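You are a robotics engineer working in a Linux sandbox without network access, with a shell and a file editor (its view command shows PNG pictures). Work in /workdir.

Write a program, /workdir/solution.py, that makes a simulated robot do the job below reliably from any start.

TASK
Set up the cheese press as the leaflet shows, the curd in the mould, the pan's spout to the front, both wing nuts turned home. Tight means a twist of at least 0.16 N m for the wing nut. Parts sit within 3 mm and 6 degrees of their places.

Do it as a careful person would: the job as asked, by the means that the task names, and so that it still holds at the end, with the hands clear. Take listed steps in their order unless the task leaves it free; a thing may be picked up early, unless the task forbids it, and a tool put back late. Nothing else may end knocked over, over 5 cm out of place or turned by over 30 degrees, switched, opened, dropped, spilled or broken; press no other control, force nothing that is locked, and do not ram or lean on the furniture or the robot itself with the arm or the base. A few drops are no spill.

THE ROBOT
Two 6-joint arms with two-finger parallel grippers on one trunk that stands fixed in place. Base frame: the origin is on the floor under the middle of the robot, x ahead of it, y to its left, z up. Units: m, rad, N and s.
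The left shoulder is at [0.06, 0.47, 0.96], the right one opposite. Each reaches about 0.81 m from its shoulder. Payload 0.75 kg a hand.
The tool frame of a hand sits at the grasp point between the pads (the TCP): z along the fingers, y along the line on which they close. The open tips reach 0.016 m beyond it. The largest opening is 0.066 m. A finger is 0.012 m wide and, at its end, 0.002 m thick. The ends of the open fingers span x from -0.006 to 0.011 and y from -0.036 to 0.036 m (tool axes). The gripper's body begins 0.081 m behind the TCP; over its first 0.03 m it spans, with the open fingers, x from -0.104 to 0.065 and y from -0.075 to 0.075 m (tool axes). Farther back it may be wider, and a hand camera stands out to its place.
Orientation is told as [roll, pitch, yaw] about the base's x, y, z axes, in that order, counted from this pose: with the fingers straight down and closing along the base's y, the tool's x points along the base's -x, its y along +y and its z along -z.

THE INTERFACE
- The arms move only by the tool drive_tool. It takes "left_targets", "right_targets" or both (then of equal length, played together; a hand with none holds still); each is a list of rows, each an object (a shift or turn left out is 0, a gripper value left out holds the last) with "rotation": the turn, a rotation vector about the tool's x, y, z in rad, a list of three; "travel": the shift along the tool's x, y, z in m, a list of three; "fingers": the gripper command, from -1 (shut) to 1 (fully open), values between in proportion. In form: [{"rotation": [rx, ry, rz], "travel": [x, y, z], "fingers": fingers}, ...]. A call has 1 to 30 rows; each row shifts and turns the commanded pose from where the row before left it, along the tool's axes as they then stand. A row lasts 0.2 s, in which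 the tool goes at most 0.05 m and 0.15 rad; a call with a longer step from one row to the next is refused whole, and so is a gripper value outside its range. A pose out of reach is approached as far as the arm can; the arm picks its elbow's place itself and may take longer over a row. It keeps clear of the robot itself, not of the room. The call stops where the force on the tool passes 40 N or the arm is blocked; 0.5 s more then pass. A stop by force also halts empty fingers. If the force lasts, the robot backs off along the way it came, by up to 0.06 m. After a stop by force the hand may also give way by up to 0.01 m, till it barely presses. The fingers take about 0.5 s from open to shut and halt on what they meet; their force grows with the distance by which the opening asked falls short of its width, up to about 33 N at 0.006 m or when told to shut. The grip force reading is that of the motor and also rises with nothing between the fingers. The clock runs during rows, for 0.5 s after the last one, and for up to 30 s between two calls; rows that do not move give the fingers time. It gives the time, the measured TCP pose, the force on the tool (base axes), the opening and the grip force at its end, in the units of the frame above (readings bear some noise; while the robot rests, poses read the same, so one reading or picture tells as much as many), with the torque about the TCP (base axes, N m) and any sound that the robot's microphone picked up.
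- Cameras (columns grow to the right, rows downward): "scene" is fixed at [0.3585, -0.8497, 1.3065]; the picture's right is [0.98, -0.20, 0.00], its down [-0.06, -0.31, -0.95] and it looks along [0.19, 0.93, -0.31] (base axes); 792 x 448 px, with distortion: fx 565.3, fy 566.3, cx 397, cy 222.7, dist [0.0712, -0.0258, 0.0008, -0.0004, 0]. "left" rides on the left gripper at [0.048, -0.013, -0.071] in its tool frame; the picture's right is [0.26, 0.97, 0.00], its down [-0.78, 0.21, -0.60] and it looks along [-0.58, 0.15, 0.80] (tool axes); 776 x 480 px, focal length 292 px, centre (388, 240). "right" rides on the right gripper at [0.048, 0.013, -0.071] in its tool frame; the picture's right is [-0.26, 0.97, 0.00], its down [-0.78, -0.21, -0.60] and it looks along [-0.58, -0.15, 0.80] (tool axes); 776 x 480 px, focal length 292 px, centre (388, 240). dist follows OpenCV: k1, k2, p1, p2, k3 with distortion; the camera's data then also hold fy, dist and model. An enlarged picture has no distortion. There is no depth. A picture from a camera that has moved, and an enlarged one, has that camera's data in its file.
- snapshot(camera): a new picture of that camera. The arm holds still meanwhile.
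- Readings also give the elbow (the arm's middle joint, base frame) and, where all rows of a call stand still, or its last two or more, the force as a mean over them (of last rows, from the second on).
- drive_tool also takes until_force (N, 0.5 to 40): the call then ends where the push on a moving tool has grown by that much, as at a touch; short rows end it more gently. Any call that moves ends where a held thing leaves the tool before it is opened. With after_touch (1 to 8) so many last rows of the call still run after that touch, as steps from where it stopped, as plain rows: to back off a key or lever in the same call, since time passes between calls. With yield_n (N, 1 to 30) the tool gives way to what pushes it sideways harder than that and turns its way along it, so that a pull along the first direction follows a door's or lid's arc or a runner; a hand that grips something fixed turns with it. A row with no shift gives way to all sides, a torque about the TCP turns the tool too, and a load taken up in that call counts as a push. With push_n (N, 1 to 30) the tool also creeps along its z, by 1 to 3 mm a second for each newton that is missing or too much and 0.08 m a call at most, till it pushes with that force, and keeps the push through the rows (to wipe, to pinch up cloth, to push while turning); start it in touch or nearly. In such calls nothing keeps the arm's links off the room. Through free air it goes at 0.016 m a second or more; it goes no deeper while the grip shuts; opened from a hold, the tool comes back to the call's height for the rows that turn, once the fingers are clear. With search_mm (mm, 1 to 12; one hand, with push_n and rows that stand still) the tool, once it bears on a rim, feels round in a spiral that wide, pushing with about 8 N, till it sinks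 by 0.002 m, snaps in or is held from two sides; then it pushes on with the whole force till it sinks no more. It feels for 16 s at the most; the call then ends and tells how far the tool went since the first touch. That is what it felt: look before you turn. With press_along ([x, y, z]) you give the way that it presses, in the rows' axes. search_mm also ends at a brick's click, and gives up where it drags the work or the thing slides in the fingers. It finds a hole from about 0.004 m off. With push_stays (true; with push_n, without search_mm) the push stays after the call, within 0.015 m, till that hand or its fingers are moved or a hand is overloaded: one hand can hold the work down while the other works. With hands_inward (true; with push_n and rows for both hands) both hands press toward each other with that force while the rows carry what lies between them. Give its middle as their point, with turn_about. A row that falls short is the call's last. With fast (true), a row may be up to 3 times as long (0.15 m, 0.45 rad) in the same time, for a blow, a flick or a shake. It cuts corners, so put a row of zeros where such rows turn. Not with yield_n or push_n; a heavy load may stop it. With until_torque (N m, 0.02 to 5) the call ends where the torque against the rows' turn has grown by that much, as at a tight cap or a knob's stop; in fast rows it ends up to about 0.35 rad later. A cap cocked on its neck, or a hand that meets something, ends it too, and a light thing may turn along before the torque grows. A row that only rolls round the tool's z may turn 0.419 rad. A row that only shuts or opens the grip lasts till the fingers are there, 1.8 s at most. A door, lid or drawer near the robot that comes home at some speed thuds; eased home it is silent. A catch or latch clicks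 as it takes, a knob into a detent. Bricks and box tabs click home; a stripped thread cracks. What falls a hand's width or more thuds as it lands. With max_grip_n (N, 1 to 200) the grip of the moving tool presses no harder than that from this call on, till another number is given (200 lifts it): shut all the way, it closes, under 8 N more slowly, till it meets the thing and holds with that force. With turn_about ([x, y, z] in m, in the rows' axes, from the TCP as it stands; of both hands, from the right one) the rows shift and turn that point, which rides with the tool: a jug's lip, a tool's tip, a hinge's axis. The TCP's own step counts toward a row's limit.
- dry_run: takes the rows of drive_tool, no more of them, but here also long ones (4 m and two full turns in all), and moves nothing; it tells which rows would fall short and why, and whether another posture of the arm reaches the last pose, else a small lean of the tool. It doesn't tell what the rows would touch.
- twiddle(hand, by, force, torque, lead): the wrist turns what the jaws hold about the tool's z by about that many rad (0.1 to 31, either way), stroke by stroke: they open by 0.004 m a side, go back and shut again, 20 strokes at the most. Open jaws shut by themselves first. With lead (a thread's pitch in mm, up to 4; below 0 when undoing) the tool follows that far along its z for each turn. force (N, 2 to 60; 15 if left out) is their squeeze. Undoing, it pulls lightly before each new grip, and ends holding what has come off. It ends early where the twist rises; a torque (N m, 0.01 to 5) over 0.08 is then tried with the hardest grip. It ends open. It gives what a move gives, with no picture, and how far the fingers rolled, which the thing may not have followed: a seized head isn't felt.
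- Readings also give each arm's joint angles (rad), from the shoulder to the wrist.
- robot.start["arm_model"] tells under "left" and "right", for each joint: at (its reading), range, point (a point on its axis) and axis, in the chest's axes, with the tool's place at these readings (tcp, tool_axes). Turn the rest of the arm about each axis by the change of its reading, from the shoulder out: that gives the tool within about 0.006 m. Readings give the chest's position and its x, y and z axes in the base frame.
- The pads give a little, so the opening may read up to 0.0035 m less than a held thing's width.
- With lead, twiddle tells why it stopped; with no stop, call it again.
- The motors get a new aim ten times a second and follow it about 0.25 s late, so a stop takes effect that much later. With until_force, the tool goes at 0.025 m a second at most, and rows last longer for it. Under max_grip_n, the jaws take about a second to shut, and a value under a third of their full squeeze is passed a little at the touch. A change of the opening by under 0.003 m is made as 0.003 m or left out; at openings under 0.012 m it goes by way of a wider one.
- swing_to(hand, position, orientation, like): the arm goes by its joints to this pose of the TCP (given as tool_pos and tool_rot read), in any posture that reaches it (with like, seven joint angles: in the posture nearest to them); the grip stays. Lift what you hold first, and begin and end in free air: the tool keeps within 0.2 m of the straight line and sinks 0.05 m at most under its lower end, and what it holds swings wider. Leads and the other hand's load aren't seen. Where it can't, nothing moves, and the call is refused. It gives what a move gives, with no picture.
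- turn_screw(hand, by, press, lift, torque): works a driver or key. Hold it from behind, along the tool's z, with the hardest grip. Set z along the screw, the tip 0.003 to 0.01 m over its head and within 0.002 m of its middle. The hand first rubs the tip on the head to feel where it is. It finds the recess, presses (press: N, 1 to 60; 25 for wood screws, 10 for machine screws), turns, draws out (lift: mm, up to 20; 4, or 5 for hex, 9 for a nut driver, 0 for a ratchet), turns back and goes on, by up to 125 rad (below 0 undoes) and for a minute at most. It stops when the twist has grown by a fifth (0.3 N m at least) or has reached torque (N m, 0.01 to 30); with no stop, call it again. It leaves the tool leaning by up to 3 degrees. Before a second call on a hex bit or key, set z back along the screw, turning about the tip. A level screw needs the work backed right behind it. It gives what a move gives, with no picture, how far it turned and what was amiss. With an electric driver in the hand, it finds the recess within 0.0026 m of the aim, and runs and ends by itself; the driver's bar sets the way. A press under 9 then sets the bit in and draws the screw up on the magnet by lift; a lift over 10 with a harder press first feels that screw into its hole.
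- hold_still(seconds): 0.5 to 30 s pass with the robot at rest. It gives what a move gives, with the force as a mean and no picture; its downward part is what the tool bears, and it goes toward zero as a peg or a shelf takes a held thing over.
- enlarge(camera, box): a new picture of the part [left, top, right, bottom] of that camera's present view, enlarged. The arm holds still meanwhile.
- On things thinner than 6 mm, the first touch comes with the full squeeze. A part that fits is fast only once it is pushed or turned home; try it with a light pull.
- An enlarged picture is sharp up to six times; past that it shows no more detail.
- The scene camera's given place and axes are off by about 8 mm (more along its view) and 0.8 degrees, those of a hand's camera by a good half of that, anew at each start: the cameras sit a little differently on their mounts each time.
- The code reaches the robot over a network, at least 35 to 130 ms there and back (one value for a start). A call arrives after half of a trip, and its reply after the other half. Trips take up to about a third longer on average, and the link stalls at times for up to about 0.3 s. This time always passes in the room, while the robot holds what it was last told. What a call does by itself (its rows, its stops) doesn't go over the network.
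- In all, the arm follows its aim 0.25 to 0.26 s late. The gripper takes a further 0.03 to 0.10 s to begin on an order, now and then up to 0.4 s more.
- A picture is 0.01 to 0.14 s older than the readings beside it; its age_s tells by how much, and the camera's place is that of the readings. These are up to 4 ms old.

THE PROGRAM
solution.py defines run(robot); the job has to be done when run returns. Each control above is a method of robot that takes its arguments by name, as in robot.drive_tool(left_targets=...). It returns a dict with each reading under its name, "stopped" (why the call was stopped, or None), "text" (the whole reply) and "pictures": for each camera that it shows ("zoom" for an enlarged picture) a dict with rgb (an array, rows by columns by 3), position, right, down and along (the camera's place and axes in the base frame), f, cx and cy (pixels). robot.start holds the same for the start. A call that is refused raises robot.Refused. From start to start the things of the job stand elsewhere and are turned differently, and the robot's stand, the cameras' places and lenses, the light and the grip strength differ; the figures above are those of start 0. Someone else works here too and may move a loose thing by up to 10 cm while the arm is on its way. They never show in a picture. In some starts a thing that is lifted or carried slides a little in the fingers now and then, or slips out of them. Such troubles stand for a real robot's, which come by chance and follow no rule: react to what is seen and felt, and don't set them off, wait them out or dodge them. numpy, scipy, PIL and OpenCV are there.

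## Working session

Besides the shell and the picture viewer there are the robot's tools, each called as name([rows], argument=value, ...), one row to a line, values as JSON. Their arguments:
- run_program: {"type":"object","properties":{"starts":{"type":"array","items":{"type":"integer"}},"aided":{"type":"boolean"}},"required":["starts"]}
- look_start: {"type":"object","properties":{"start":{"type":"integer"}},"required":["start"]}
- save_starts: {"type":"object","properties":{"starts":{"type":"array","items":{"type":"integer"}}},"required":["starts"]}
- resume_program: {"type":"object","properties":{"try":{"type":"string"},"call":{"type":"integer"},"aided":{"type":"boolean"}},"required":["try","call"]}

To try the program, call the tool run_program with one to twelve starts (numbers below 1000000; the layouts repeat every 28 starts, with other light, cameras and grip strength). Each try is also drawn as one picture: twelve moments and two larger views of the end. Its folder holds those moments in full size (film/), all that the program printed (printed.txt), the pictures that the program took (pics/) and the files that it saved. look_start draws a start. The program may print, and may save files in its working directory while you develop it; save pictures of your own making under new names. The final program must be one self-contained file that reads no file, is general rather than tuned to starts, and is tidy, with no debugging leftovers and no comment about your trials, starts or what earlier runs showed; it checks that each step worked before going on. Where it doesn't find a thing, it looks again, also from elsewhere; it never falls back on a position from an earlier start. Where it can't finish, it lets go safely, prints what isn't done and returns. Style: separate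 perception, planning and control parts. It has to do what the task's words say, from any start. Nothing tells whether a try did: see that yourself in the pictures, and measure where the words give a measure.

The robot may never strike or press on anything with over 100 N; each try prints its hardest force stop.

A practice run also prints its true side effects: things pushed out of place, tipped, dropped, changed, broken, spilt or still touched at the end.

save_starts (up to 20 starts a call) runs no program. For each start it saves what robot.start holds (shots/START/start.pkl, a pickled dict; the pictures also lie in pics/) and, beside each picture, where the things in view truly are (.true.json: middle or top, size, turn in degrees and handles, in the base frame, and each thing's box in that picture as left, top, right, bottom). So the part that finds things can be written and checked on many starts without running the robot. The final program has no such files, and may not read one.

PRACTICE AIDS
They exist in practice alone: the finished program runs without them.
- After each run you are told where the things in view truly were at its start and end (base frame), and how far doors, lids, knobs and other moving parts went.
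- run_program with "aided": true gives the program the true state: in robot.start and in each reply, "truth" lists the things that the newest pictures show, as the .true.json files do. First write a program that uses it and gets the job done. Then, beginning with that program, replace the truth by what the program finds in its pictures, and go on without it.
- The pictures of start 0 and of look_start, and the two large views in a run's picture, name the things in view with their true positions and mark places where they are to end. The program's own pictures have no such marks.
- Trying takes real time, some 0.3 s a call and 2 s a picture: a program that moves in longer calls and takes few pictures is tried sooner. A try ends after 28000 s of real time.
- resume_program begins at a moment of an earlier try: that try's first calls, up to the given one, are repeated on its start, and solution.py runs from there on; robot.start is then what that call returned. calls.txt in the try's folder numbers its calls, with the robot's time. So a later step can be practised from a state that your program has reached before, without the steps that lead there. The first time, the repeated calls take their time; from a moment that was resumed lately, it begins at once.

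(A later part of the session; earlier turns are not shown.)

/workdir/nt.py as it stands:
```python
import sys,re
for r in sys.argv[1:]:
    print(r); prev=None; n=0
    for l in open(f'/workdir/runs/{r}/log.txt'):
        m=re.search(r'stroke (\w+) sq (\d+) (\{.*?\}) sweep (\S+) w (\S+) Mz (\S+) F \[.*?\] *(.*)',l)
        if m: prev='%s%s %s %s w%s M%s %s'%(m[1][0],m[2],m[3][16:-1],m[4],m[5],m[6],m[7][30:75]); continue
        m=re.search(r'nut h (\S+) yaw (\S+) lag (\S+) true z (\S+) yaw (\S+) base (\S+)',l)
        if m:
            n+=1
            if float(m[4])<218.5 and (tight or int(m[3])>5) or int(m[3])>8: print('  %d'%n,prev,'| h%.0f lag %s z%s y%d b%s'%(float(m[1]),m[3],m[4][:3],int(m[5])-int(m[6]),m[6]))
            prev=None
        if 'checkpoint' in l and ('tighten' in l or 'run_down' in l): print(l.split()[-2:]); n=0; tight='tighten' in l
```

```bash
cd /workdir; mv nt.py nuts.py; rm -f __pycache__/nt*; ls; wc -l src/*.py; cat exp/harness.txt
```

```text
__pycache__
ba.py
calall.py
cl.py
dbg.pkl
dev.py
e1.py
e2.py
e3.py
ed.py
exp
fs.py
lg.py
m1.py
m2.py
m3.py
m4.py
m5.py
m6.py
mk.py
mk.sh
mkcal.py
nuts.py
o.png
o1.txt
o2.txt
old
pics
q.py
runs
sheet.py
shots
solution.py
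src
start0
sv.py
t1.py
t10.py
t11.py
t12.py
t13.py
t14.py
t15.py
t16.py
t17.py
t18.py
t19.py
t2.py
t20.py
t21.py
t22.py
t23.py
t24.py
t25.py
t26.py
t27.py
t28.py
t29.py
t3.py
t30.py
t31.py
t32.py
t33.py
t34.py
t35.py
t36.py
t37.py
t38.py
t39.py
t4.py
t40.py
t41.py
t42.py
t43.py
t44.py
t45.py
t46.py
t47.py
t48.py
t49.py
t5.py
t50.py
t51.py
t52.py
t53.py
t54.py
t55.py
t56.py
t57.py
t58.py
t59.py
t6.py
t60.py
t61.py
t62.py
t63.py
t64.py
t65.py
t66.py
t67.py
t68.py
t69.py
t7.py
t70.py
t71.py
t72.py
t73.py
t74.py
t75.py
t76.py
t8.py
t9.py
tr.py
truth_all.txt
util.py
   329 src/a_geometry.py
   108 src/b_models.py
   236 src/c_vision.py
   140 src/d_calibration.py
    81 src/e_search.py
   300 src/f_world.py
   473 src/g_plan.py
   225 src/h_press.py
   109 src/kin0.py
   181 src/m_control.py
   443 src/n_skills.py
   132 src/o_insertion.py
    12 src/z_job.py
  2769 total

# ---- dev harness ----
import base64 as _b64, zlib as _zl, sys as _sys, os as _os
KINDS = {k.name: k for k in (BASE, PAN, GRID, MOULD, CURD, FOLLOWER, PUSHER, BAR, SPRING, WASHER, NUT, BOARD)}
TRUE_NAME = {'base': 'press base', 'pan': 'drip pan', 'grid': 'draining grid', 'mould': 'cheese mould', 'curd': 'wrapped curd', 'follower': 'follower disc', 'pusher': 'pusher block', 'bar': 'pressure bar', 'spring': 'press spring', 'washer': 'spring washer', 'nut': 'wing nut'}
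class D: robot = None; first = 0; n = 0; depth = 0; t0 = _tm.time(); worker = None; draw = True
def L(*a):
    with open('log.txt', 'a') as f: print('#%d t%.0f r%.0f' % (D.first + len(D.robot.log), D.robot.last.get('time_s', 0), _tm.time() - D.t0), ' ' * D.depth, *a, file=f)
def pack(w):
    W = w.world
    return dict(cal=[(a.offsets, a.mount) for a in w.arms], h=W.height, things=[(t.kind.name, t.pose) for t in W.things], fx=W.fixtures[0][1], front=W.front, side=W.side,
                bd=np.packbits(W.backdrop < 0), seated=[(STEPS.index(s), W.things.index(t)) for s, t in W.seated.items()])
def unpack(w, d):
    for a, (o, m) in zip(w.arms, d['cal']): a.offsets, a.mount = o, m
    W = w.world = World(d['h']); W.things = [Thing(KINDS[n], T) for n, T in d['things']]; W.fixtures = [(RESTS, d['fx']), (STAKES, d['fx'])]; W.front, W.side = d['front'], d['side']
    W.chart = Chart(*WORKPLACE, Survey.CELL); sh = W.chart.spots.shape[:2]; f = np.unpackbits(d['bd'])[:sh[0] * sh[1]].reshape(sh)
    W.backdrop = (distance_transform_edt(1 - f) - distance_transform_edt(f)) * W.chart.cell
    W.seated = {STEPS[i]: W.things[j] for i, j in d['seated']}
def checkpoint(tag):
    w = D.worker
    if w.world is None or w.world.backdrop is None or any(a.load for a in w.arms): return
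    n = D.first + max([0] + [e['n'] for e in D.robot.log if e['name'] in ('drive_tool', 'swing_to')])
    _pk.dump(pack(w), open('state_%d.pkl' % n, 'wb')); L('checkpoint', n, tag)
def _name(shape): return next((k.name for k in KINDS.values() if k.shape is shape), 'press' if isinstance(shape, Shape) else 'fingers')
_fit0, _seek0 = fit_pose, seek_pose
def fit_pose(*a, **k): return _logged(_fit0, *a, **k)
def seek_pose(*a, **k): return _logged(_seek0, *a, **k)
def _logged(_fit, views, shape, pose, spread, reaches, pivot=None, others=()):
    new, support = _fit(views, shape, pose, spread, reaches, pivot, others)
    caller = _sys._getframe(2).f_code.co_name
    if caller == 'seek_pose': return new, support
    if caller not in ('measure_afresh', 'calibrate_camera'):
        D.n += 1; c = place_of(pivot) if pivot is not None and caller != 'measure_load' else carry(pose, shape.centre)
        L('fit%d' % D.n, caller[8:], _name(shape), 'v%d sup %.2f' % (len(views), support), 'd', (carry(new @ invert(pose), c) - c) * 1e3, (pose[:3, :3] @ difference(pose, new)[3:] / DEG).round(1))
        if D.draw:
            v = views[-1]; im = v.rgb[..., ::-1].copy()
            for u in v.project(visible_edges(v, shape, new, others, None)[0])[0]: cv2.circle(im, (int(u[0] * 16), int(u[1] * 16)), 16, (255, 0, 255), -1, cv2.LINE_AA, 4)
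            cv2.putText(im, '%d %s %s %.2f' % (D.n, caller[8:], _name(shape), support), (5, 30), 0, 1, (0, 255, 255), 2)
            cv2.imwrite('fit%03d.jpg' % D.n, im, [cv2.IMWRITE_JPEG_QUALITY, 70])
    return new, support
def _say(x):
    if isinstance(x, Thing): return '%s%s t%d' % (x.kind.name, (x.centre * 1e3).round(), slant(x.pose) / DEG)
    if isinstance(x, Step): return 'step%d:%s' % (STEPS.index(x), x.kind.name)
    if isinstance(x, Arm): return x.side
    if isinstance(x, Insertion): return '%s %s off %s' % (x.arm.side, x.part.kind.name, (x.off_by(0).mean(0) * 1e3).round(1))
    if isinstance(x, Pull): return '<%s rod %d %s>' % (x.arm.side, x.rod * 1e3, (x.travel[:2] * 1e3).round())
    if isinstance(x, Kind): return x.name
    if isinstance(x, Visit):
        T = x.spot.pose @ x.grip.tool
        return '<%s lean %d az %d at %s c%.1f%s>' % (x.arm.side, math.copysign(180 - slant(T) / DEG, -T[2, 0]), heading(T, 1) / DEG - 90, (place_of(x.spot.pose) * 1e3).round(), x.cost, ' FINAL' if x.spot.final else ' AIR' if x.spot.giver else '')
    if isinstance(x, (list, tuple)) and len(x) < 7: return '[' + ' '.join(map(_say, x)) + ']'
    if isinstance(x, np.ndarray): return '%s y%.0f' % ((place_of(x) * 1e3).round(), heading(x) / DEG) if x.shape == (4, 4) else str(x) if x.size < 7 else ''
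    return '%.3g' % x if isinstance(x, (float, int)) else ''
def _traced(f, mark=False):
    def g(*a, **k):
        if mark: checkpoint(f.__name__ + ' ' + ' '.join(map(_say, a)))
        planning = f.__name__.startswith('plan') or f.__name__ == 'lettering'
        if not planning: L(f.__name__, *map(_say, a))
        D.depth += 1; t = _tm.time()
        try: r = f(*a, **k)
        except Trouble as e: L('!!', f.__name__, type(e).__name__, e); raise
        finally: D.depth -= 1
        if planning: L(f.__name__, '->', _say(r), '%.0fs' % (_tm.time() - t))
        return r
    return g
for _n in TRACE_METHODS:
    if hasattr(Worker, _n): setattr(Worker, _n, _traced(getattr(Worker, _n), _n in MARKS))
for _n in 'run check_seat'.split(): setattr(Insertion, _n, _traced(getattr(Insertion, _n)))
for _n in 'plan_transfer plan_workplace plan_pull plan_strokes lettering'.split(): globals()[_n] = _traced(globals()[_n])
_settle = Arm.settle
def _s(a, tool, *r):
    n = len(D.robot.log); _settle(a, tool, *r); L('settle', len(D.robot.log) - n, (place_of(a.tool) - place_of(tool)) * 1e3)
Arm.settle = _s
def tpart(thing):
    t = min(truth(thing.kind), key=lambda t: norm(np.array(t['centre']) - thing.centre), default=None); b = truth(BASE)
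    if b: D.base = b[0]
    b = getattr(D, 'base', None)
    if not t or not b: return ''
    d = (np.array(t['centre']) - b['centre']) * [1, 1, 0]; x = turn(Z, b['yaw'] * DEG)[:3, 0]
    if thing.kind in (SPRING, WASHER, NUT): d -= x * ROD_X * np.sign(d @ x)
    return 'TRUE (%.0f %.0f) z%.0f t%s y%.0f' % (d[0] * 1e3, d[1] * 1e3, (t['foot_top_z'][0] - b['foot_top_z'][0]) * 1e3, t.get('tilt'), wrap(t['yaw'] - b['yaw'], 180))
_line = Insertion.line_up
def _l(s, aside): _line(s, aside); L('HOVER', (s.off_by(0).mean(0)[:2] * 1e3).round(1), tpart(s.part))
Insertion.line_up = _l
_feel = Arm.feel_down
def _f(a):
    t, p = D.robot.last['time_s'], place_of(a.tool); _feel(a); L('FEEL %.0fs' % (D.robot.last['time_s'] - t), ((place_of(a.tool) - p) * 1e3).round(1))
Arm.feel_down = _f
_shut = Arm.shut
def _h(a, *r): _shut(a, *r); L('shut -> %.1f' % (a.opening * 1e3), 'F', a.force)
Arm.shut = _h
_winit = Worker.__init__
def _wi(w, robot): _winit(w, robot); D.worker = w
Worker.__init__ = _wi
def truth(kind): return [t for t in getattr(D.robot, 'truth_now', []) if t['name'] == TRUE_NAME[kind.name]]
_final_run = globals().get('run')
def run(robot):
    D.robot = robot = Tap(robot)
    try:
        states = _pk.loads(_zl.decompress(_b64.b64decode(STATES)))
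        if 'resume' in states:
            e = robot.start; _, D.first, st = min(states['resume'], key=lambda s: norm(s[0] - np.r_[e['left_tool_pos'], e['right_tool_pos'], e['time_s'] / 1000]))
            w = Worker(robot); unpack(w, st)
            for a in w.arms: a.swing(a.q)
            main(w)
        elif states:
            s = min(states, key=lambda k: norm(np.array(k) - robot.start['pictures']['scene']['position']))
            w = Worker(robot); unpack(w, states[s])
            for a in w.arms:
                a.swing(np.r_[a.q[0], a.q[1] - 0.3, a.q[2:4], 1.9, a.q[5]]); a.go([PARKED * a.mirror])
            main(w)
        else: _final_run(robot)
    except Exception:
        print(''.join(_tb.format_exc().splitlines(True)[-8:])); L(_tb.format_exc())
    L('end'); robot.save()
```

```bash
cd /workdir; cat exp/f3.py; cat t76.py; cat mk.py
```

```text
def tnut(nut):
    t = min(truth(NUT), key=lambda t: norm(np.array(t['centre']) - nut.centre), default=None); b = truth(BASE)
    return t and 'true z %.1f yaw %.0f base %.0f' % ((t['foot_top_z'][0] - (b[0]['foot_top_z'][0] if b else D.worker.world.height)) * 1e3, t['yaw'], b[0]['yaw'] if b else 0)
def xstroke(w, arm, nut, lean, last, squeeze, most=math.pi, speed=0.1, **options):
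    point, first, width = nut_grip(nut.pose, last); sweep = min(first - last, most)
    arm.settle(stroke_tools(point, first, lean), 1.2 * MM); arm.shut(squeeze); m0 = arm.moment[2]; w0 = arm.opening; h0 = heading(arm.tool, 1); stop = ''
    try: arm.follow([arm.posture(stroke_tools(point, np.linspace(first, first - sweep, 12)[1:], lean))], speed, rest=3, **options)
    except Stopped as e: stop = str(e)[22:90]
    done = -wrap(heading(arm.tool, 1) - h0)
    L('stroke', 'hub' if width < .03 else 'WING', 'sq', squeeze, options, 'sweep %.0f/%.0f w %.1f>%.1f Mz %.2f>%.2f' % (done / DEG, sweep / DEG, w0 * 1e3, arm.opening * 1e3, m0, arm.moment[2]), 'F', arm.force, stop, D.robot.last.get('sound') or '')
    nut.pose = nut.pose @ turn(Z, -done) @ shift(-PITCH * done / (2 * math.pi) * Z)
    arm.open(STROKE_OPENING)
    if stop: arm.swing(arm.q)
def look(w, arm, nut, lean, last):
    w.face_nut(arm, nut, lean, last); lag = w.watch_nut(arm, nut); h = difference(w.world.base.pose, nut.pose)[2] * 1e3
    L('nut h %.1f yaw %.0f lag %.0f' % (h, heading(nut.pose) / DEG, lag / DEG), tnut(nut)); return h, lag
def run_down(w, step):
    nut = w.world.seated[step]; checkpoint('run_down')
    arm, lean, last = w.reach_nut(nut)
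    for i in range(45):
        h, lag = look(w, arm, nut, lean, last)
        if lag > 20 * DEG and h < 220: break
        xstroke(w, arm, nut, lean, last, 4 if h < 221 else 8, speed=.13)
    arm.glide(arm.tool @ shift(-APPROACH * Z))
def tighten(w, step):
    nut = w.world.seated[step]; checkpoint('tighten')
    arm, lean, last = w.reach_nut(nut); h, lag = look(w, arm, nut, lean, last)
    for level in ((4, 6, 9, 13, 18, 25, 33) if step.x < 0 else (.1, .16, .24, .35, .5)):
        for i in range(14):
            if step.x < 0: xstroke(w, arm, nut, lean, last, level, 25 * DEG, .05)
            else: xstroke(w, arm, nut, lean, last, 200, 30 * DEG, .03, until_torque=level)
            stopped = any(e.get('stopped') for e in D.robot.log[-3:])
            h, lag = look(w, arm, nut, lean, last)
            if lag > 8 * DEG or stopped: break
    arm.glide(arm.tool @ shift(-APPROACH * Z))
def main(w):
    if not w.world.seated:
        w.persist(w.find_front)
        w.persist(w.place_base)
    for step in STEPS:
        if step not in w.world.seated: w.persist(w.fit, step)
    for step in STEPS[-2:]: w.persist(run_down, w, step)
    for step in STEPS[-2:]: w.persist(tighten, w, step)
    checkpoint('end')
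import os; os.environ['OMP_NUM_THREADS']='1'; os.environ['OPENBLAS_NUM_THREADS']='1'
exec(open('dev.py').read()); cv2.setNumThreads(1)
def desc(v):
    T=v.spot.pose@v.grip.tool
    return '%s l%d w%d c%.1f'%(v.arm.side[0],math.copysign(180-slant(T)/DEG,-T[2,0]),v.grip.width*1e3,v.cost)+(' d%d'%(v.spot.cost*15) if v.spot.final and v.spot.cost else '')
kinds=[KINDS[k] for k in sys.argv[1].split(',')]
for s in map(int,sys.argv[2:]):
    W=load_world(s); rb=FakeRobot(s); arms=[Arm(rb,k) for k in ('right','left')]
    for a in arms: a.reading=PARKED*a.mirror
    base=W.all(BASE)[0]
    tb=[t for t in all_truth(s) if t['name']=='press base'][0]; base.pose=shift(place_of(base.pose))@turn(Z,heading(base.pose)+(0 if abs(wrap(heading(base.pose)-tb['yaw']*DEG))<1.5 else math.pi))
    base.pose=plan_workplace(W,arms); done=[]
    for step in STEPS:
        t=[t for t in W.all(step.kind) if t not in done][0]; t0=time.time()
        if step.kind in kinds:
            try: print(s,step.kind.name,[desc(v) for v in plan_transfer(W,arms,t,step.goals(base.pose@step.seat))],'%.0fs'%(time.time()-t0),flush=True)
            except Trouble as e: print(s,'TROUBLE',e,flush=True)
        t.pose=base.pose@step.seat; done.append(t); W.seated[step]=t
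"""mk.py final | full | exp/x.py s1 s2 ... | exp/x.py RUN:call"""
import sys, glob, pickle, zlib, base64, os, numpy as np, json, py_compile
src=''.join(open(f).read() for f in sorted(glob.glob('/workdir/src/[a-z]_*.py')))
a=sys.argv[1:]
if a[0]!='final':
    states={}
    if len(a)>1 and ':' in a[1]:
        states=dict(resume=[])
        for x in a[1:]:
            r,c=x.split(':'); lg=pickle.load(open(f'/workdir/runs/{r}/log.pkl','rb')); first=int(open(f'/workdir/runs/{r}/log.txt').readline()[1:].split()[0]); first=first-2 if first>8 else 0
            e=next(e for e in lg if e['n']+first==int(c))
            states['resume'].append((np.r_[e['left_tool_pos'],e['right_tool_pos'],e['time_s']/1000],int(c),pickle.load(open(f'/workdir/runs/{r}/state_{c}.pkl','rb'))))
    else:
        for s in map(int,a[1:]):
            run=('010' if s<6 else '013' if s<17 else '019')+'_start%d'%s
            h,things,fx,bd,fr,sd=pickle.load(open('/workdir/old/w%d.pkl'%s,'rb')); c=pickle.load(open(f'/workdir/runs/{run}/cal.pkl','rb'))[1]
            key=tuple(pickle.load(open(f'/workdir/shots/{s}/start.pkl','rb'))['pictures']['scene']['position'])
            states[key]=dict(cal=[c['right'],c['left']],h=h,things=things,fx=fx,front=fr,side=sd,bd=np.packbits(bd<0),seated=[])
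    src+=open('/workdir/src/tap.txt').read()+"STATES = %r\n"%base64.b64encode(zlib.compress(pickle.dumps(states)))
    src+="TRACE_METHODS = 'get_to_know find_again find_front take put_down drag place_base insert fit set_aside turn_nut tighten look_round hand_over press_down inspect centre_curd align slide shed reach_nut'.split(); MARKS = ('fit', 'place_base', 'turn_nut', 'find_front', 'inspect')\n"
    src+=open('/workdir/exp/harness.txt').read()
    if a[0]!='full': src+=open(a[0]).read()
open('/workdir/solution.py','w').write(src); py_compile.compile('/workdir/solution.py',doraise=True); print(src.count('\n'),'lines')
```

```bash
cd /workdir; (python3 t76.py grid,curd $(seq 0 13) > o1.txt 2>&1 & python3 t76.py grid,curd $(seq 14 27) > o2.txt 2>&1; wait) > /dev/null 2>&1 &
cd /workdir; cat src/n_skills.py
```

```text
# ---- Skills -----------------------------------------------------------------------------

class Lost(Trouble):
    """A thing is not where it was thought to be."""

    def __init__(self, thing):
        super().__init__(f"the {thing.kind.name} was lost from sight")
        self.thing = thing


class Worker:
    """Both arms and what they know."""

    LOOKOUTS = np.array([[0.29, 0.34, 0.75, 0.74, 1.63, 1.43], [0.7, -0.11, 1.35, 0.41, 1.23, 2.07],
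                         [-0.31, 0.15, 1.0, 0.23, 1.41, 2.77], [-0.34, -0.53, 1.69, 0.67, 1.55, 1.22],
                         [0.75, -0.15, 1.2, 0, 1.95, 0], [1.14, -0.03, 1.29, -0.7, 1.4, -2.69],
                         [0.77, 0.13, 1.08, -0.45, 1.31, -2.56], [0.22, 0.3, 0.82, -0.93, 1.91, -2.85]])

    def __init__(self, robot):
        self.arms = [Arm(robot, "right"), Arm(robot, "left")]
        self.world, self.lost = None, []

    # Getting about

    def other(self, arm):
        return self.arms[1 - self.arms.index(arm)]

    def room(self, arm=None):
        """What is in the way of an arm: the other arm and all things but its own load."""
        others = [self.other(arm)] if arm else [holder for holder in self.arms if holder.load]
        return Room(self.world, self.arms, [arm.load.thing] if arm and arm.load else [],
                    [body for other in others for body in other.bodies])

    def go(self, arm, goal):
        if np.isnan(goal).any():
            raise Trouble(f"the {arm.side} arm does not reach there")
        if abs(arm.q - goal).max() > 0.03:
            arm.go(plan_path(self.room(arm), arm, goal))

    def park(self, arm):
        self.go(arm, PARKED * arm.mirror)

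    def travel(self, arm, goal, opening=None):
        """Clears the other arm away and goes to a posture, with the fingers as narrow as may be."""
        if not self.other(arm).load:
            self.park(self.other(arm))
        if opening and opening < arm.opening - 3 * MM:
            if self.room(arm).crowding(arm, arm.q, travel_probe(opening)) > 1:
                self.park(arm)
            arm.open(opening)
        self.go(arm, goal)
        if opening and opening > arm.opening + 3 * MM:
            arm.open(opening)

    def look_at(self, points, direction, distance):
        arm, posture = plan_view(self.room(), self.arms, points, direction, distance)
        self.travel(arm, posture, FULL_OPENING)
        return arm.close_up(points)

    # Finding things

    def look_round(self):
        """Pictures of the whole workplace from high above it."""
        shots = []
        for arm in self.arms:
            for posture in self.LOOKOUTS * arm.mirror:
                if self.world and self.world.backdrop is not None:
                    self.travel(arm, posture, FULL_OPENING)
                else:
                    arm.go([posture])
                shots.append(arm.snapshot())
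            arm.go([PARKED * arm.mirror])
        return shots

    def look_over(self, point):
        """Pictures of the surroundings of a point from three sides."""
        ring = [*point[:2], self.world.height + 0.04] + 0.1 * turn(Z, circle(8))[:, :3, 0]
        return [self.look_at(ring, np.array(direction), 0.24) for direction in ([-0.6, 0, 1], [0, -0.5, 1], [0, 0.5, 1])]

    def find(self, world, kind, survey, near=None):
        """A thing of a kind that a world lacks, or None; a doubtful find gets a close look."""
        for thing, support in search(world, survey, kind, near):
            if support < SURE and world.backdrop is not None:
                with contextlib.suppress(NoWay):
                    shots = [self.look_at(thing.corners, np.array([-0.4, side, 1]), 0.14) for side in (-0.4, 0.4)]
                    thing.pose, support = fit_pose(shots, *thing.body, doubt(5, 2, 5, 10), narrowing(8), others=world.bodies())
            if support > SEEN + 0.05:
                return Thing(kind, levelled(thing.pose) if kind in (BASE, BOARD) else thing.pose)
        return None

    def add(self, kind, survey):
        """Adds one more thing to the world; if need be it looks round again."""
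        world = self.world
        thing = self.find(world, kind, survey) or self.find(world, kind, Survey(self.look_round(), world.height))
        if not thing:
            raise Trouble(f"no {kind.name} to be seen")
        world.things.append(thing)

    def get_to_know(self):
        """Calibrates the arms and finds all things."""
        for arm in self.arms:
            arm.swing(np.r_[arm.q[0], arm.q[1] - 0.3, arm.q[2:4], 1.9, arm.q[5]])
        shots = self.look_round()
        for arm in self.arms:
            calibrate_camera(arm, [shot for shot in shots if shot.arm is arm])
        for shot in shots:
            shot.calibrate()
        height, _ = calibrate_joints(self.arms, shots)
        self.world, survey = World(height), Survey(shots, height)
        for kind in (BOARD, BOARD, BASE):
            self.add(kind, survey)
        self.world.chart_fixtures(survey)
        self.world.chart_counter(survey)
        for kind in (GRID, FOLLOWER, PAN, CURD, BAR, MOULD, NUT, NUT, PUSHER, WASHER, WASHER, SPRING, SPRING):
            self.add(kind, survey)
        self.world.chart_counter(survey)

    def find_again(self, thing):
        """Looks for a loose thing near its last place, then everywhere; for the tall press only from high above."""
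        world = self.world
        if thing.kind is BASE:
            if search_press(world, Survey(self.look_round(), world.height)):
                return
        else:
            for near in (thing.centre, None):
                shots = self.look_round() if near is None else self.look_over(near)
                found = self.find(world.without(thing), thing.kind, Survey(shots, world.height), near)
                if found:
                    thing.pose = found.pose
                    return
        raise Trouble(f"the {thing.kind.name} is nowhere to be seen")

    def find_front(self):
        """Turns the base's frame so that its lettered side is toward -y."""
        base, scores = self.world.base, {}
        for side in sorted((-1, 1), key=lambda side: side * base.pose[0, 1]):
            face = carry(base.pose, [(x, side * 0.081, 0.014) for x in np.linspace(-0.1, 0.1, 9)])
            shot = self.look_at(np.r_[face, face + 0.03 * Z], side * base.pose[:3, 1] + 0.8 * Z, 0.2)
            if not measure_press(self.world, [shot], doubt(4, 1, 0, 2), 8):
                raise Lost(base)
            scores[side] = lettering(shot, base, side)
            if not 2.5 < scores[side] < 8:
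                break
        side = max(scores, key=scores.get)
        if (side > 0) == (scores[side] > 2.5):
            base.pose = base.pose @ turn(Z, math.pi)

    # Taking and putting down

    def sight(self, arm, thing, spread, reach):
        """Measures a thing before the hand; a seated part goes with the whole press."""
        shot = arm.close_up(thing.corners, 1.6)
        if thing in self.world.stack:
            if not measure_press(self.world, [shot], doubt(1.5, 0.7, 0, 0.8), min(reach, 5)):
                raise Lost(self.world.base)
        elif not measure_thing(self.world, [shot], thing, spread, reach):
            raise Lost(thing)

    def grasp(self, thing, visit):
        """Grips a thing, unless it lies so differently that the plan has to be made anew."""
        arm, grip, planned = visit.arm, visit.grip, thing.corners
        squared = HOME if visit.spot.giver else invert(thing.pose) @ visit.spot.pose

        def tool(back=0.0):
            return thing.pose @ squared @ grip.tool @ shift(-back * Z)

        self.travel(arm, arm.posture(tool(APPROACH)), grip.opening)
        self.sight(arm, thing, doubt(4, 1.5, 4, 8), 10)
        if norm(thing.corners - planned, axis=1).max() > 0.012:
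            return False
        arm.glide(tool(0.018))
        self.sight(arm, thing, doubt(1, 0.7, 2, 3), 3)
        arm.settle(tool(), 1.2 * MM)
        if thing.kind is CURD:
            arm.shut(CURD_GRIP, rest=5)
        else:
            arm.shut()
        if not arm.grips(grip.width):
            self.let_go(arm, grip.opening)
            raise Lost(thing)
        held = invert(arm.tool) @ thing.pose @ squared
        arm.load = Load(thing, shift(-carry(held, place_of(grip.tool))[1] * Y) @ held, grip.width)
        return True

    def take(self, thing, visit):
        arm = visit.arm
        if self.grasp(thing, visit):
            giver = self.other(arm)
            if giver.load:
                self.let_go(giver, giver.load.width + FINGER_PLAY)
                self.park(giver)
            arm.glide(shift(visit.spot.rise * Z) @ arm.tool)
            self.check_load(arm)

    def check_load(self, arm, shot=None):
        """Measures how the held thing sits in the fingers; a spring can only be felt."""
        load, thing = arm.load, arm.load.thing
        thing.pose = arm.tool @ load.pose
        if not arm.grips(load.width):
            raise Lost(thing)
        around = [part.body for part in self.world.stack if part is not thing]
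        if thing.kind is not SPRING and not measure_load((shot or arm.close_up(thing.corners)).behind(*around), load):
            raise Lost(thing)
        thing.pose = arm.tool @ load.pose

    def let_go(self, arm, opening):
        arm.open(opening)
        arm.glide(arm.tool @ shift(-APPROACH * Z))

    def put_down(self, visit):
        arm, load = visit.arm, visit.arm.load
        thing, pose = load.thing, visit.spot.pose @ visit.grip.tool @ load.pose
        self.travel(arm, arm.posture(shift(visit.spot.rise * Z) @ pose @ invert(load.pose)))
        if thing not in self.lost:
            self.check_load(arm)
        arm.settle(shift(6 * MM * Z) @ pose @ invert(load.pose), 1.5 * MM)
        arm.glide(shift(-0.5 * MM * Z) @ pose @ invert(load.pose), 0.03)
        thing.pose = pose
        self.let_go(arm, visit.grip.opening)
        self.sight(arm, thing, doubt(3, 1, 4, 6), 8)

    def hand_over(self, giving, taking):
        giver = giving.arm
        self.travel(giver, giver.posture(giving.spot.pose @ giving.grip.tool))
        self.check_load(giver)
        self.take(giver.load.thing, taking)

    def bring(self, thing, goals, rise=0.03):
        """Takes a thing, by way of other places if need be; returns the visit that puts it at a goal."""
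        for _ in range(12):
            sunk = 0.5 * MM - Room(self.world, [], [thing]).distance(thing.corners).min()
            thing.pose = shift(np.clip(sunk, 0, 3 * MM) * Z) @ thing.pose
            try:
                visits = plan_transfer(self.world, self.arms, thing, goals, rise)
            except NoWay:
                for arm in self.arms:
                    if arm.load:
                        self.shed(arm)
                raise
            if not visits[0].arm.load:
                self.take(thing, visits[0])
            elif visits[0].spot.final:
                return visits[0]
            elif visits[0].spot.giver:
                self.hand_over(*visits[:2])
            else:
                self.put_down(visits[0])
                rise = 0.03
        raise Trouble(f"the {thing.kind.name} could not be taken")

    def set_aside(self, thing, keep_out=()):
        spots = stagings(self.world, thing, keep_out)
        self.put_down(self.bring(thing, [Spot(spot.pose, cost=spot.cost, final=True) for spot in spots[:300]]))

    def shed(self, arm):
        """Lays down a thing that is held too crookedly for any plan, and lets it tip into a pose of its own."""
        thing, held = arm.load.thing, shift(-place_of(arm.load.pose)) @ arm.load.pose
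        spots = stagings(self.world, thing, rests=[*leaning(0, np.arange(-30, 61, 30) * DEG) @ held])
        goals = [Spot(shift(2 * MM * Z) @ spot.pose, cost=spot.cost, final=True) for spot in spots[:400]]
        self.put_down(plan_transfer(self.world, self.arms, thing, goals)[0])
        raise Lost(thing)

    # Moving the base

    def drag(self, pull):
        arm, world = pull.arm, self.world
        self.travel(arm, arm.posture(world.base.pose @ pull.grip @ shift(-APPROACH * Z)), ROD_OPENING)
        if not measure_press(world, [arm.snapshot()], doubt(4, 1, 0, 2), 8):
            raise Lost(world.base)
        arm.settle(world.base.pose @ pull.grip, 1.5 * MM)
        arm.shut()
        start = arm.tool
        arm.glide(shift(pull.travel + DRAG_LAG * unit(pull.travel)) @ start, 0.04)
        arm.relax()
        world.move_press(dragged(world.base.pose, pull.rod, (place_of(arm.tool) - place_of(start))[None] * [1, 1, 0])[0, -1])
        self.let_go(arm, ROD_OPENING)
        if not measure_press(world, [arm.snapshot()], doubt(4, 1, 0, 5), 14):
            raise Lost(world.base)

    def place_base(self):
        """Clears the way and slides the base to where the arms can work on it."""
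        world = self.world
        for _ in range(3):
            goal = plan_workplace(world, self.arms)
            if misplacement(world.base.pose, goal) < 0.012:
                return
            way = swept_by_base(world.base.pose, goal)
            for thing in world.things:
                if thing.kind not in (BASE, BOARD) and min(Placed(*body).distance(thing.corners).min() for body in way) < 0:
                    self.set_aside(thing, way)
            for _ in range(12):
                if misplacement(world.base.pose, goal) < 0.012:
                    return
                pull = plan_pull(world, self.arms, goal)
                if not pull:
                    break
                self.drag(pull)

    # Seating a part

    def look_into_press(self, *parts):
        """Measures the press and some of its parts from above."""
        world = self.world
        top = (parts or world.stack[-1:])[0].corners * [1, 1, 0] + max(other.corners[:, 2].max() for other in world.press[1:]) * Z
        shot = self.look_at(np.r_[top, carry(world.base.pose, PLINTH.corners * [0.7, 0.7, 0] + 0.028 * Z)], Z, 0.24)
        if not measure_press(world, [shot], doubt(2, 0.7, 0, 1), 8):
            raise Lost(world.base)
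        for part in parts:
            measure_thing(world, [shot], part, doubt(2.5, 0, 0, 0), 7, FAINT)
        return shot

    def slide(self, part, move, overshoot=0 * Z):
        """Grips a seated part and moves it on its seat."""
        visit = plan_transfer(self.world, self.arms, part, [Spot(move @ part.pose, 0, final=True)], 0)[0]
        arm, before = visit.arm, part.pose
        if self.grasp(part, visit):
            goal = move @ before @ invert(visit.spot.pose) @ arm.tool
            arm.glide(shift(overshoot) @ goal, 0.02)
            arm.settle(goal)
            self.let_go(arm, visit.grip.opening)
            part.pose = move @ before

    def align(self, step):
        """Sees to it that a seated part is in the middle of the press, with its spout or tab as on the leaflet."""
        world, part = self.world, self.world.seated[step]
        for _ in range(4):
            shot = self.look_into_press(part, *world.press[3:4])
            if part.kind.period:
                part.pose = best_heading([shot], *part.body, circle(240), world.hiding([shot], [part]))
            seat = world.base.pose @ step.seat
            off = difference(seat, part.pose) * [1, 1, 0, 0, 0, part.kind.period > 0]
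            if norm(off[:2]) < 2 * MM and abs(off[5]) < 3.5 * DEG:
                return
            if abs(off[5]) > 30 * DEG:
                break
            self.slide(part, seat @ invert(seat @ nudge(off)))
        del world.seated[step]
        raise Trouble(f"the {step.kind.name} does not sit right")

    def centre_curd(self):
        """Pushes the curd to the middle with the mould, which has a little play."""
        world = self.world
        curd, mould = world.part(CURD), world.part(MOULD)
        for _ in range(3):
            self.look_into_press(mould, curd)
            places = np.array([place_of(part.pose) for part in (world.base, mould, curd)]) * [1, 1, 0]
            if cdist(places, places).max() < 2.4 * MM:
                return
            off = places[2] - places[:2]
            self.slide(mould, shift(places[0] - places[1]), -6 * MM * unit(off.sum(0)) * (norm(off, axis=1).max() > 1.5 * MM))
            curd.pose = shift(-0.6 * off[0]) @ curd.pose

    def fit(self, step):
        world, seat = self.world, step.place(self.world)
        for attempt in itertools.count():
            if step in world.seated:
                break
            if attempt == 4:
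                raise Trouble(f"the {step.kind.name} keeps sliding in the fingers")
            thing = min((thing for thing in world.all(step.kind) if thing not in world.press),
                        key=lambda thing: norm(thing.centre - place_of(seat)) - any(
                            arm.load and arm.load.thing is thing for arm in self.arms))
            above = place_of(seat)[2] + (step.entry + 16 - step.height) * MM - thing.corners[:, 2].min()
            on_guide = norm((thing.centre - carry(seat, step.kind.shape.centre))[:2]) < 0.02
            Insertion(self, step, self.bring(thing, step.goals(seat), max(0.03, above * on_guide))).run()
        if step.kind in (PAN, GRID, PUSHER):
            self.align(step)
        elif step.kind is CURD:
            self.centre_curd()

    # Turning a nut

    def reach_nut(self, nut):
        """Puts an open hand round a nut; returns the arm, its lean and the bearing at which its strokes end."""
        self.look_into_press()
        rod = carry(self.world.base.pose, np.sign(difference(self.world.base.pose, nut.pose)[0]) * ROD_X * X)
        nut.pose = shift((rod - place_of(nut.pose)) * [1, 1, 0]) @ nut.pose
        arm, lean, last = plan_strokes(Room(self.world, self.arms, [nut]), self.arms, nut.pose)

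        def tool():
            return stroke_tools(place_of(nut.pose) + WING_HEIGHT * Z, last + 45 * DEG, lean)

        self.travel(arm, arm.posture(tool() @ shift(-APPROACH * Z)), STROKE_OPENING)
        self.watch_nut(arm, nut)
        arm.glide(tool())
        self.watch_nut(arm, nut)
        return arm, lean, last

    def watch_nut(self, arm, nut):
        """Measures a nut on its rod; returns how far it lags behind the turns that it was given."""
        expected = heading(nut.pose)
        if not measure_nut(self.world, arm.close_up(nut.corners, 1.8), nut):
            raise Lost(self.world.base)
        return wrap(heading(nut.pose) - expected, math.pi)

    def face_nut(self, arm, nut, lean, last):
        """Swings the open hand round a nut to where the next stroke begins."""
        point, first, _ = nut_grip(nut.pose, last)
        now = first + wrap(heading(arm.tool, 1) - math.pi / 2 - first)
        arm.follow([arm.posture(stroke_tools(point, np.linspace(now, first, 12)[1:], lean))], 0.2, rest=1)

    def stroke(self, arm, nut, lean, last, squeeze, most=math.pi, **options):
        """Grips a nut by its hub or by its wing tips, turns it clockwise and lets it go."""
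        point, first, width = nut_grip(nut.pose, last)
        sweep = min(first - last, most)
        arm.settle(stroke_tools(point, first, lean), 1.2 * MM)
        arm.shut(squeeze)
        if not arm.grips(width):
            arm.open(STROKE_OPENING)
            raise Trouble("the nut was not gripped")
        arm.follow([arm.posture(stroke_tools(point, np.linspace(first, first - sweep, 12)[1:], lean))], 0.1, rest=2, **options)
        nut.pose = nut.pose @ turn(Z, -sweep) @ shift(-PITCH * sweep / (2 * math.pi) * Z)
        arm.open(STROKE_OPENING)

    # Mishaps

    def recover(self):
        """Gets the hands free and finds what was lost."""
        for arm in self.arms:
            if arm.load and not arm.grips(arm.load.width):
                self.lost += [arm.load.thing] * (arm.load.thing not in self.lost)
                arm.open(arm.load.width + FINGER_PLAY)
            elif arm.load and self.lost:
                self.set_aside(arm.load.thing)
        while self.lost:
            self.find_again(self.lost[-1])
            self.lost.pop()

    def persist(self, task, *arguments):
        """Does a task; after a mishap it sorts things out and tries again, as long as there is hope."""
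        patience = 12
        while True:
            try:
                self.recover()
                return task(*arguments)
            except Trouble as trouble:
                if isinstance(trouble, Lost) and trouble.thing not in self.lost:
                    self.lost.append(trouble.thing)
                patience -= 2 if isinstance(trouble, (Lost, Stopped)) else 3
                if patience <= 0:
                    raise
```

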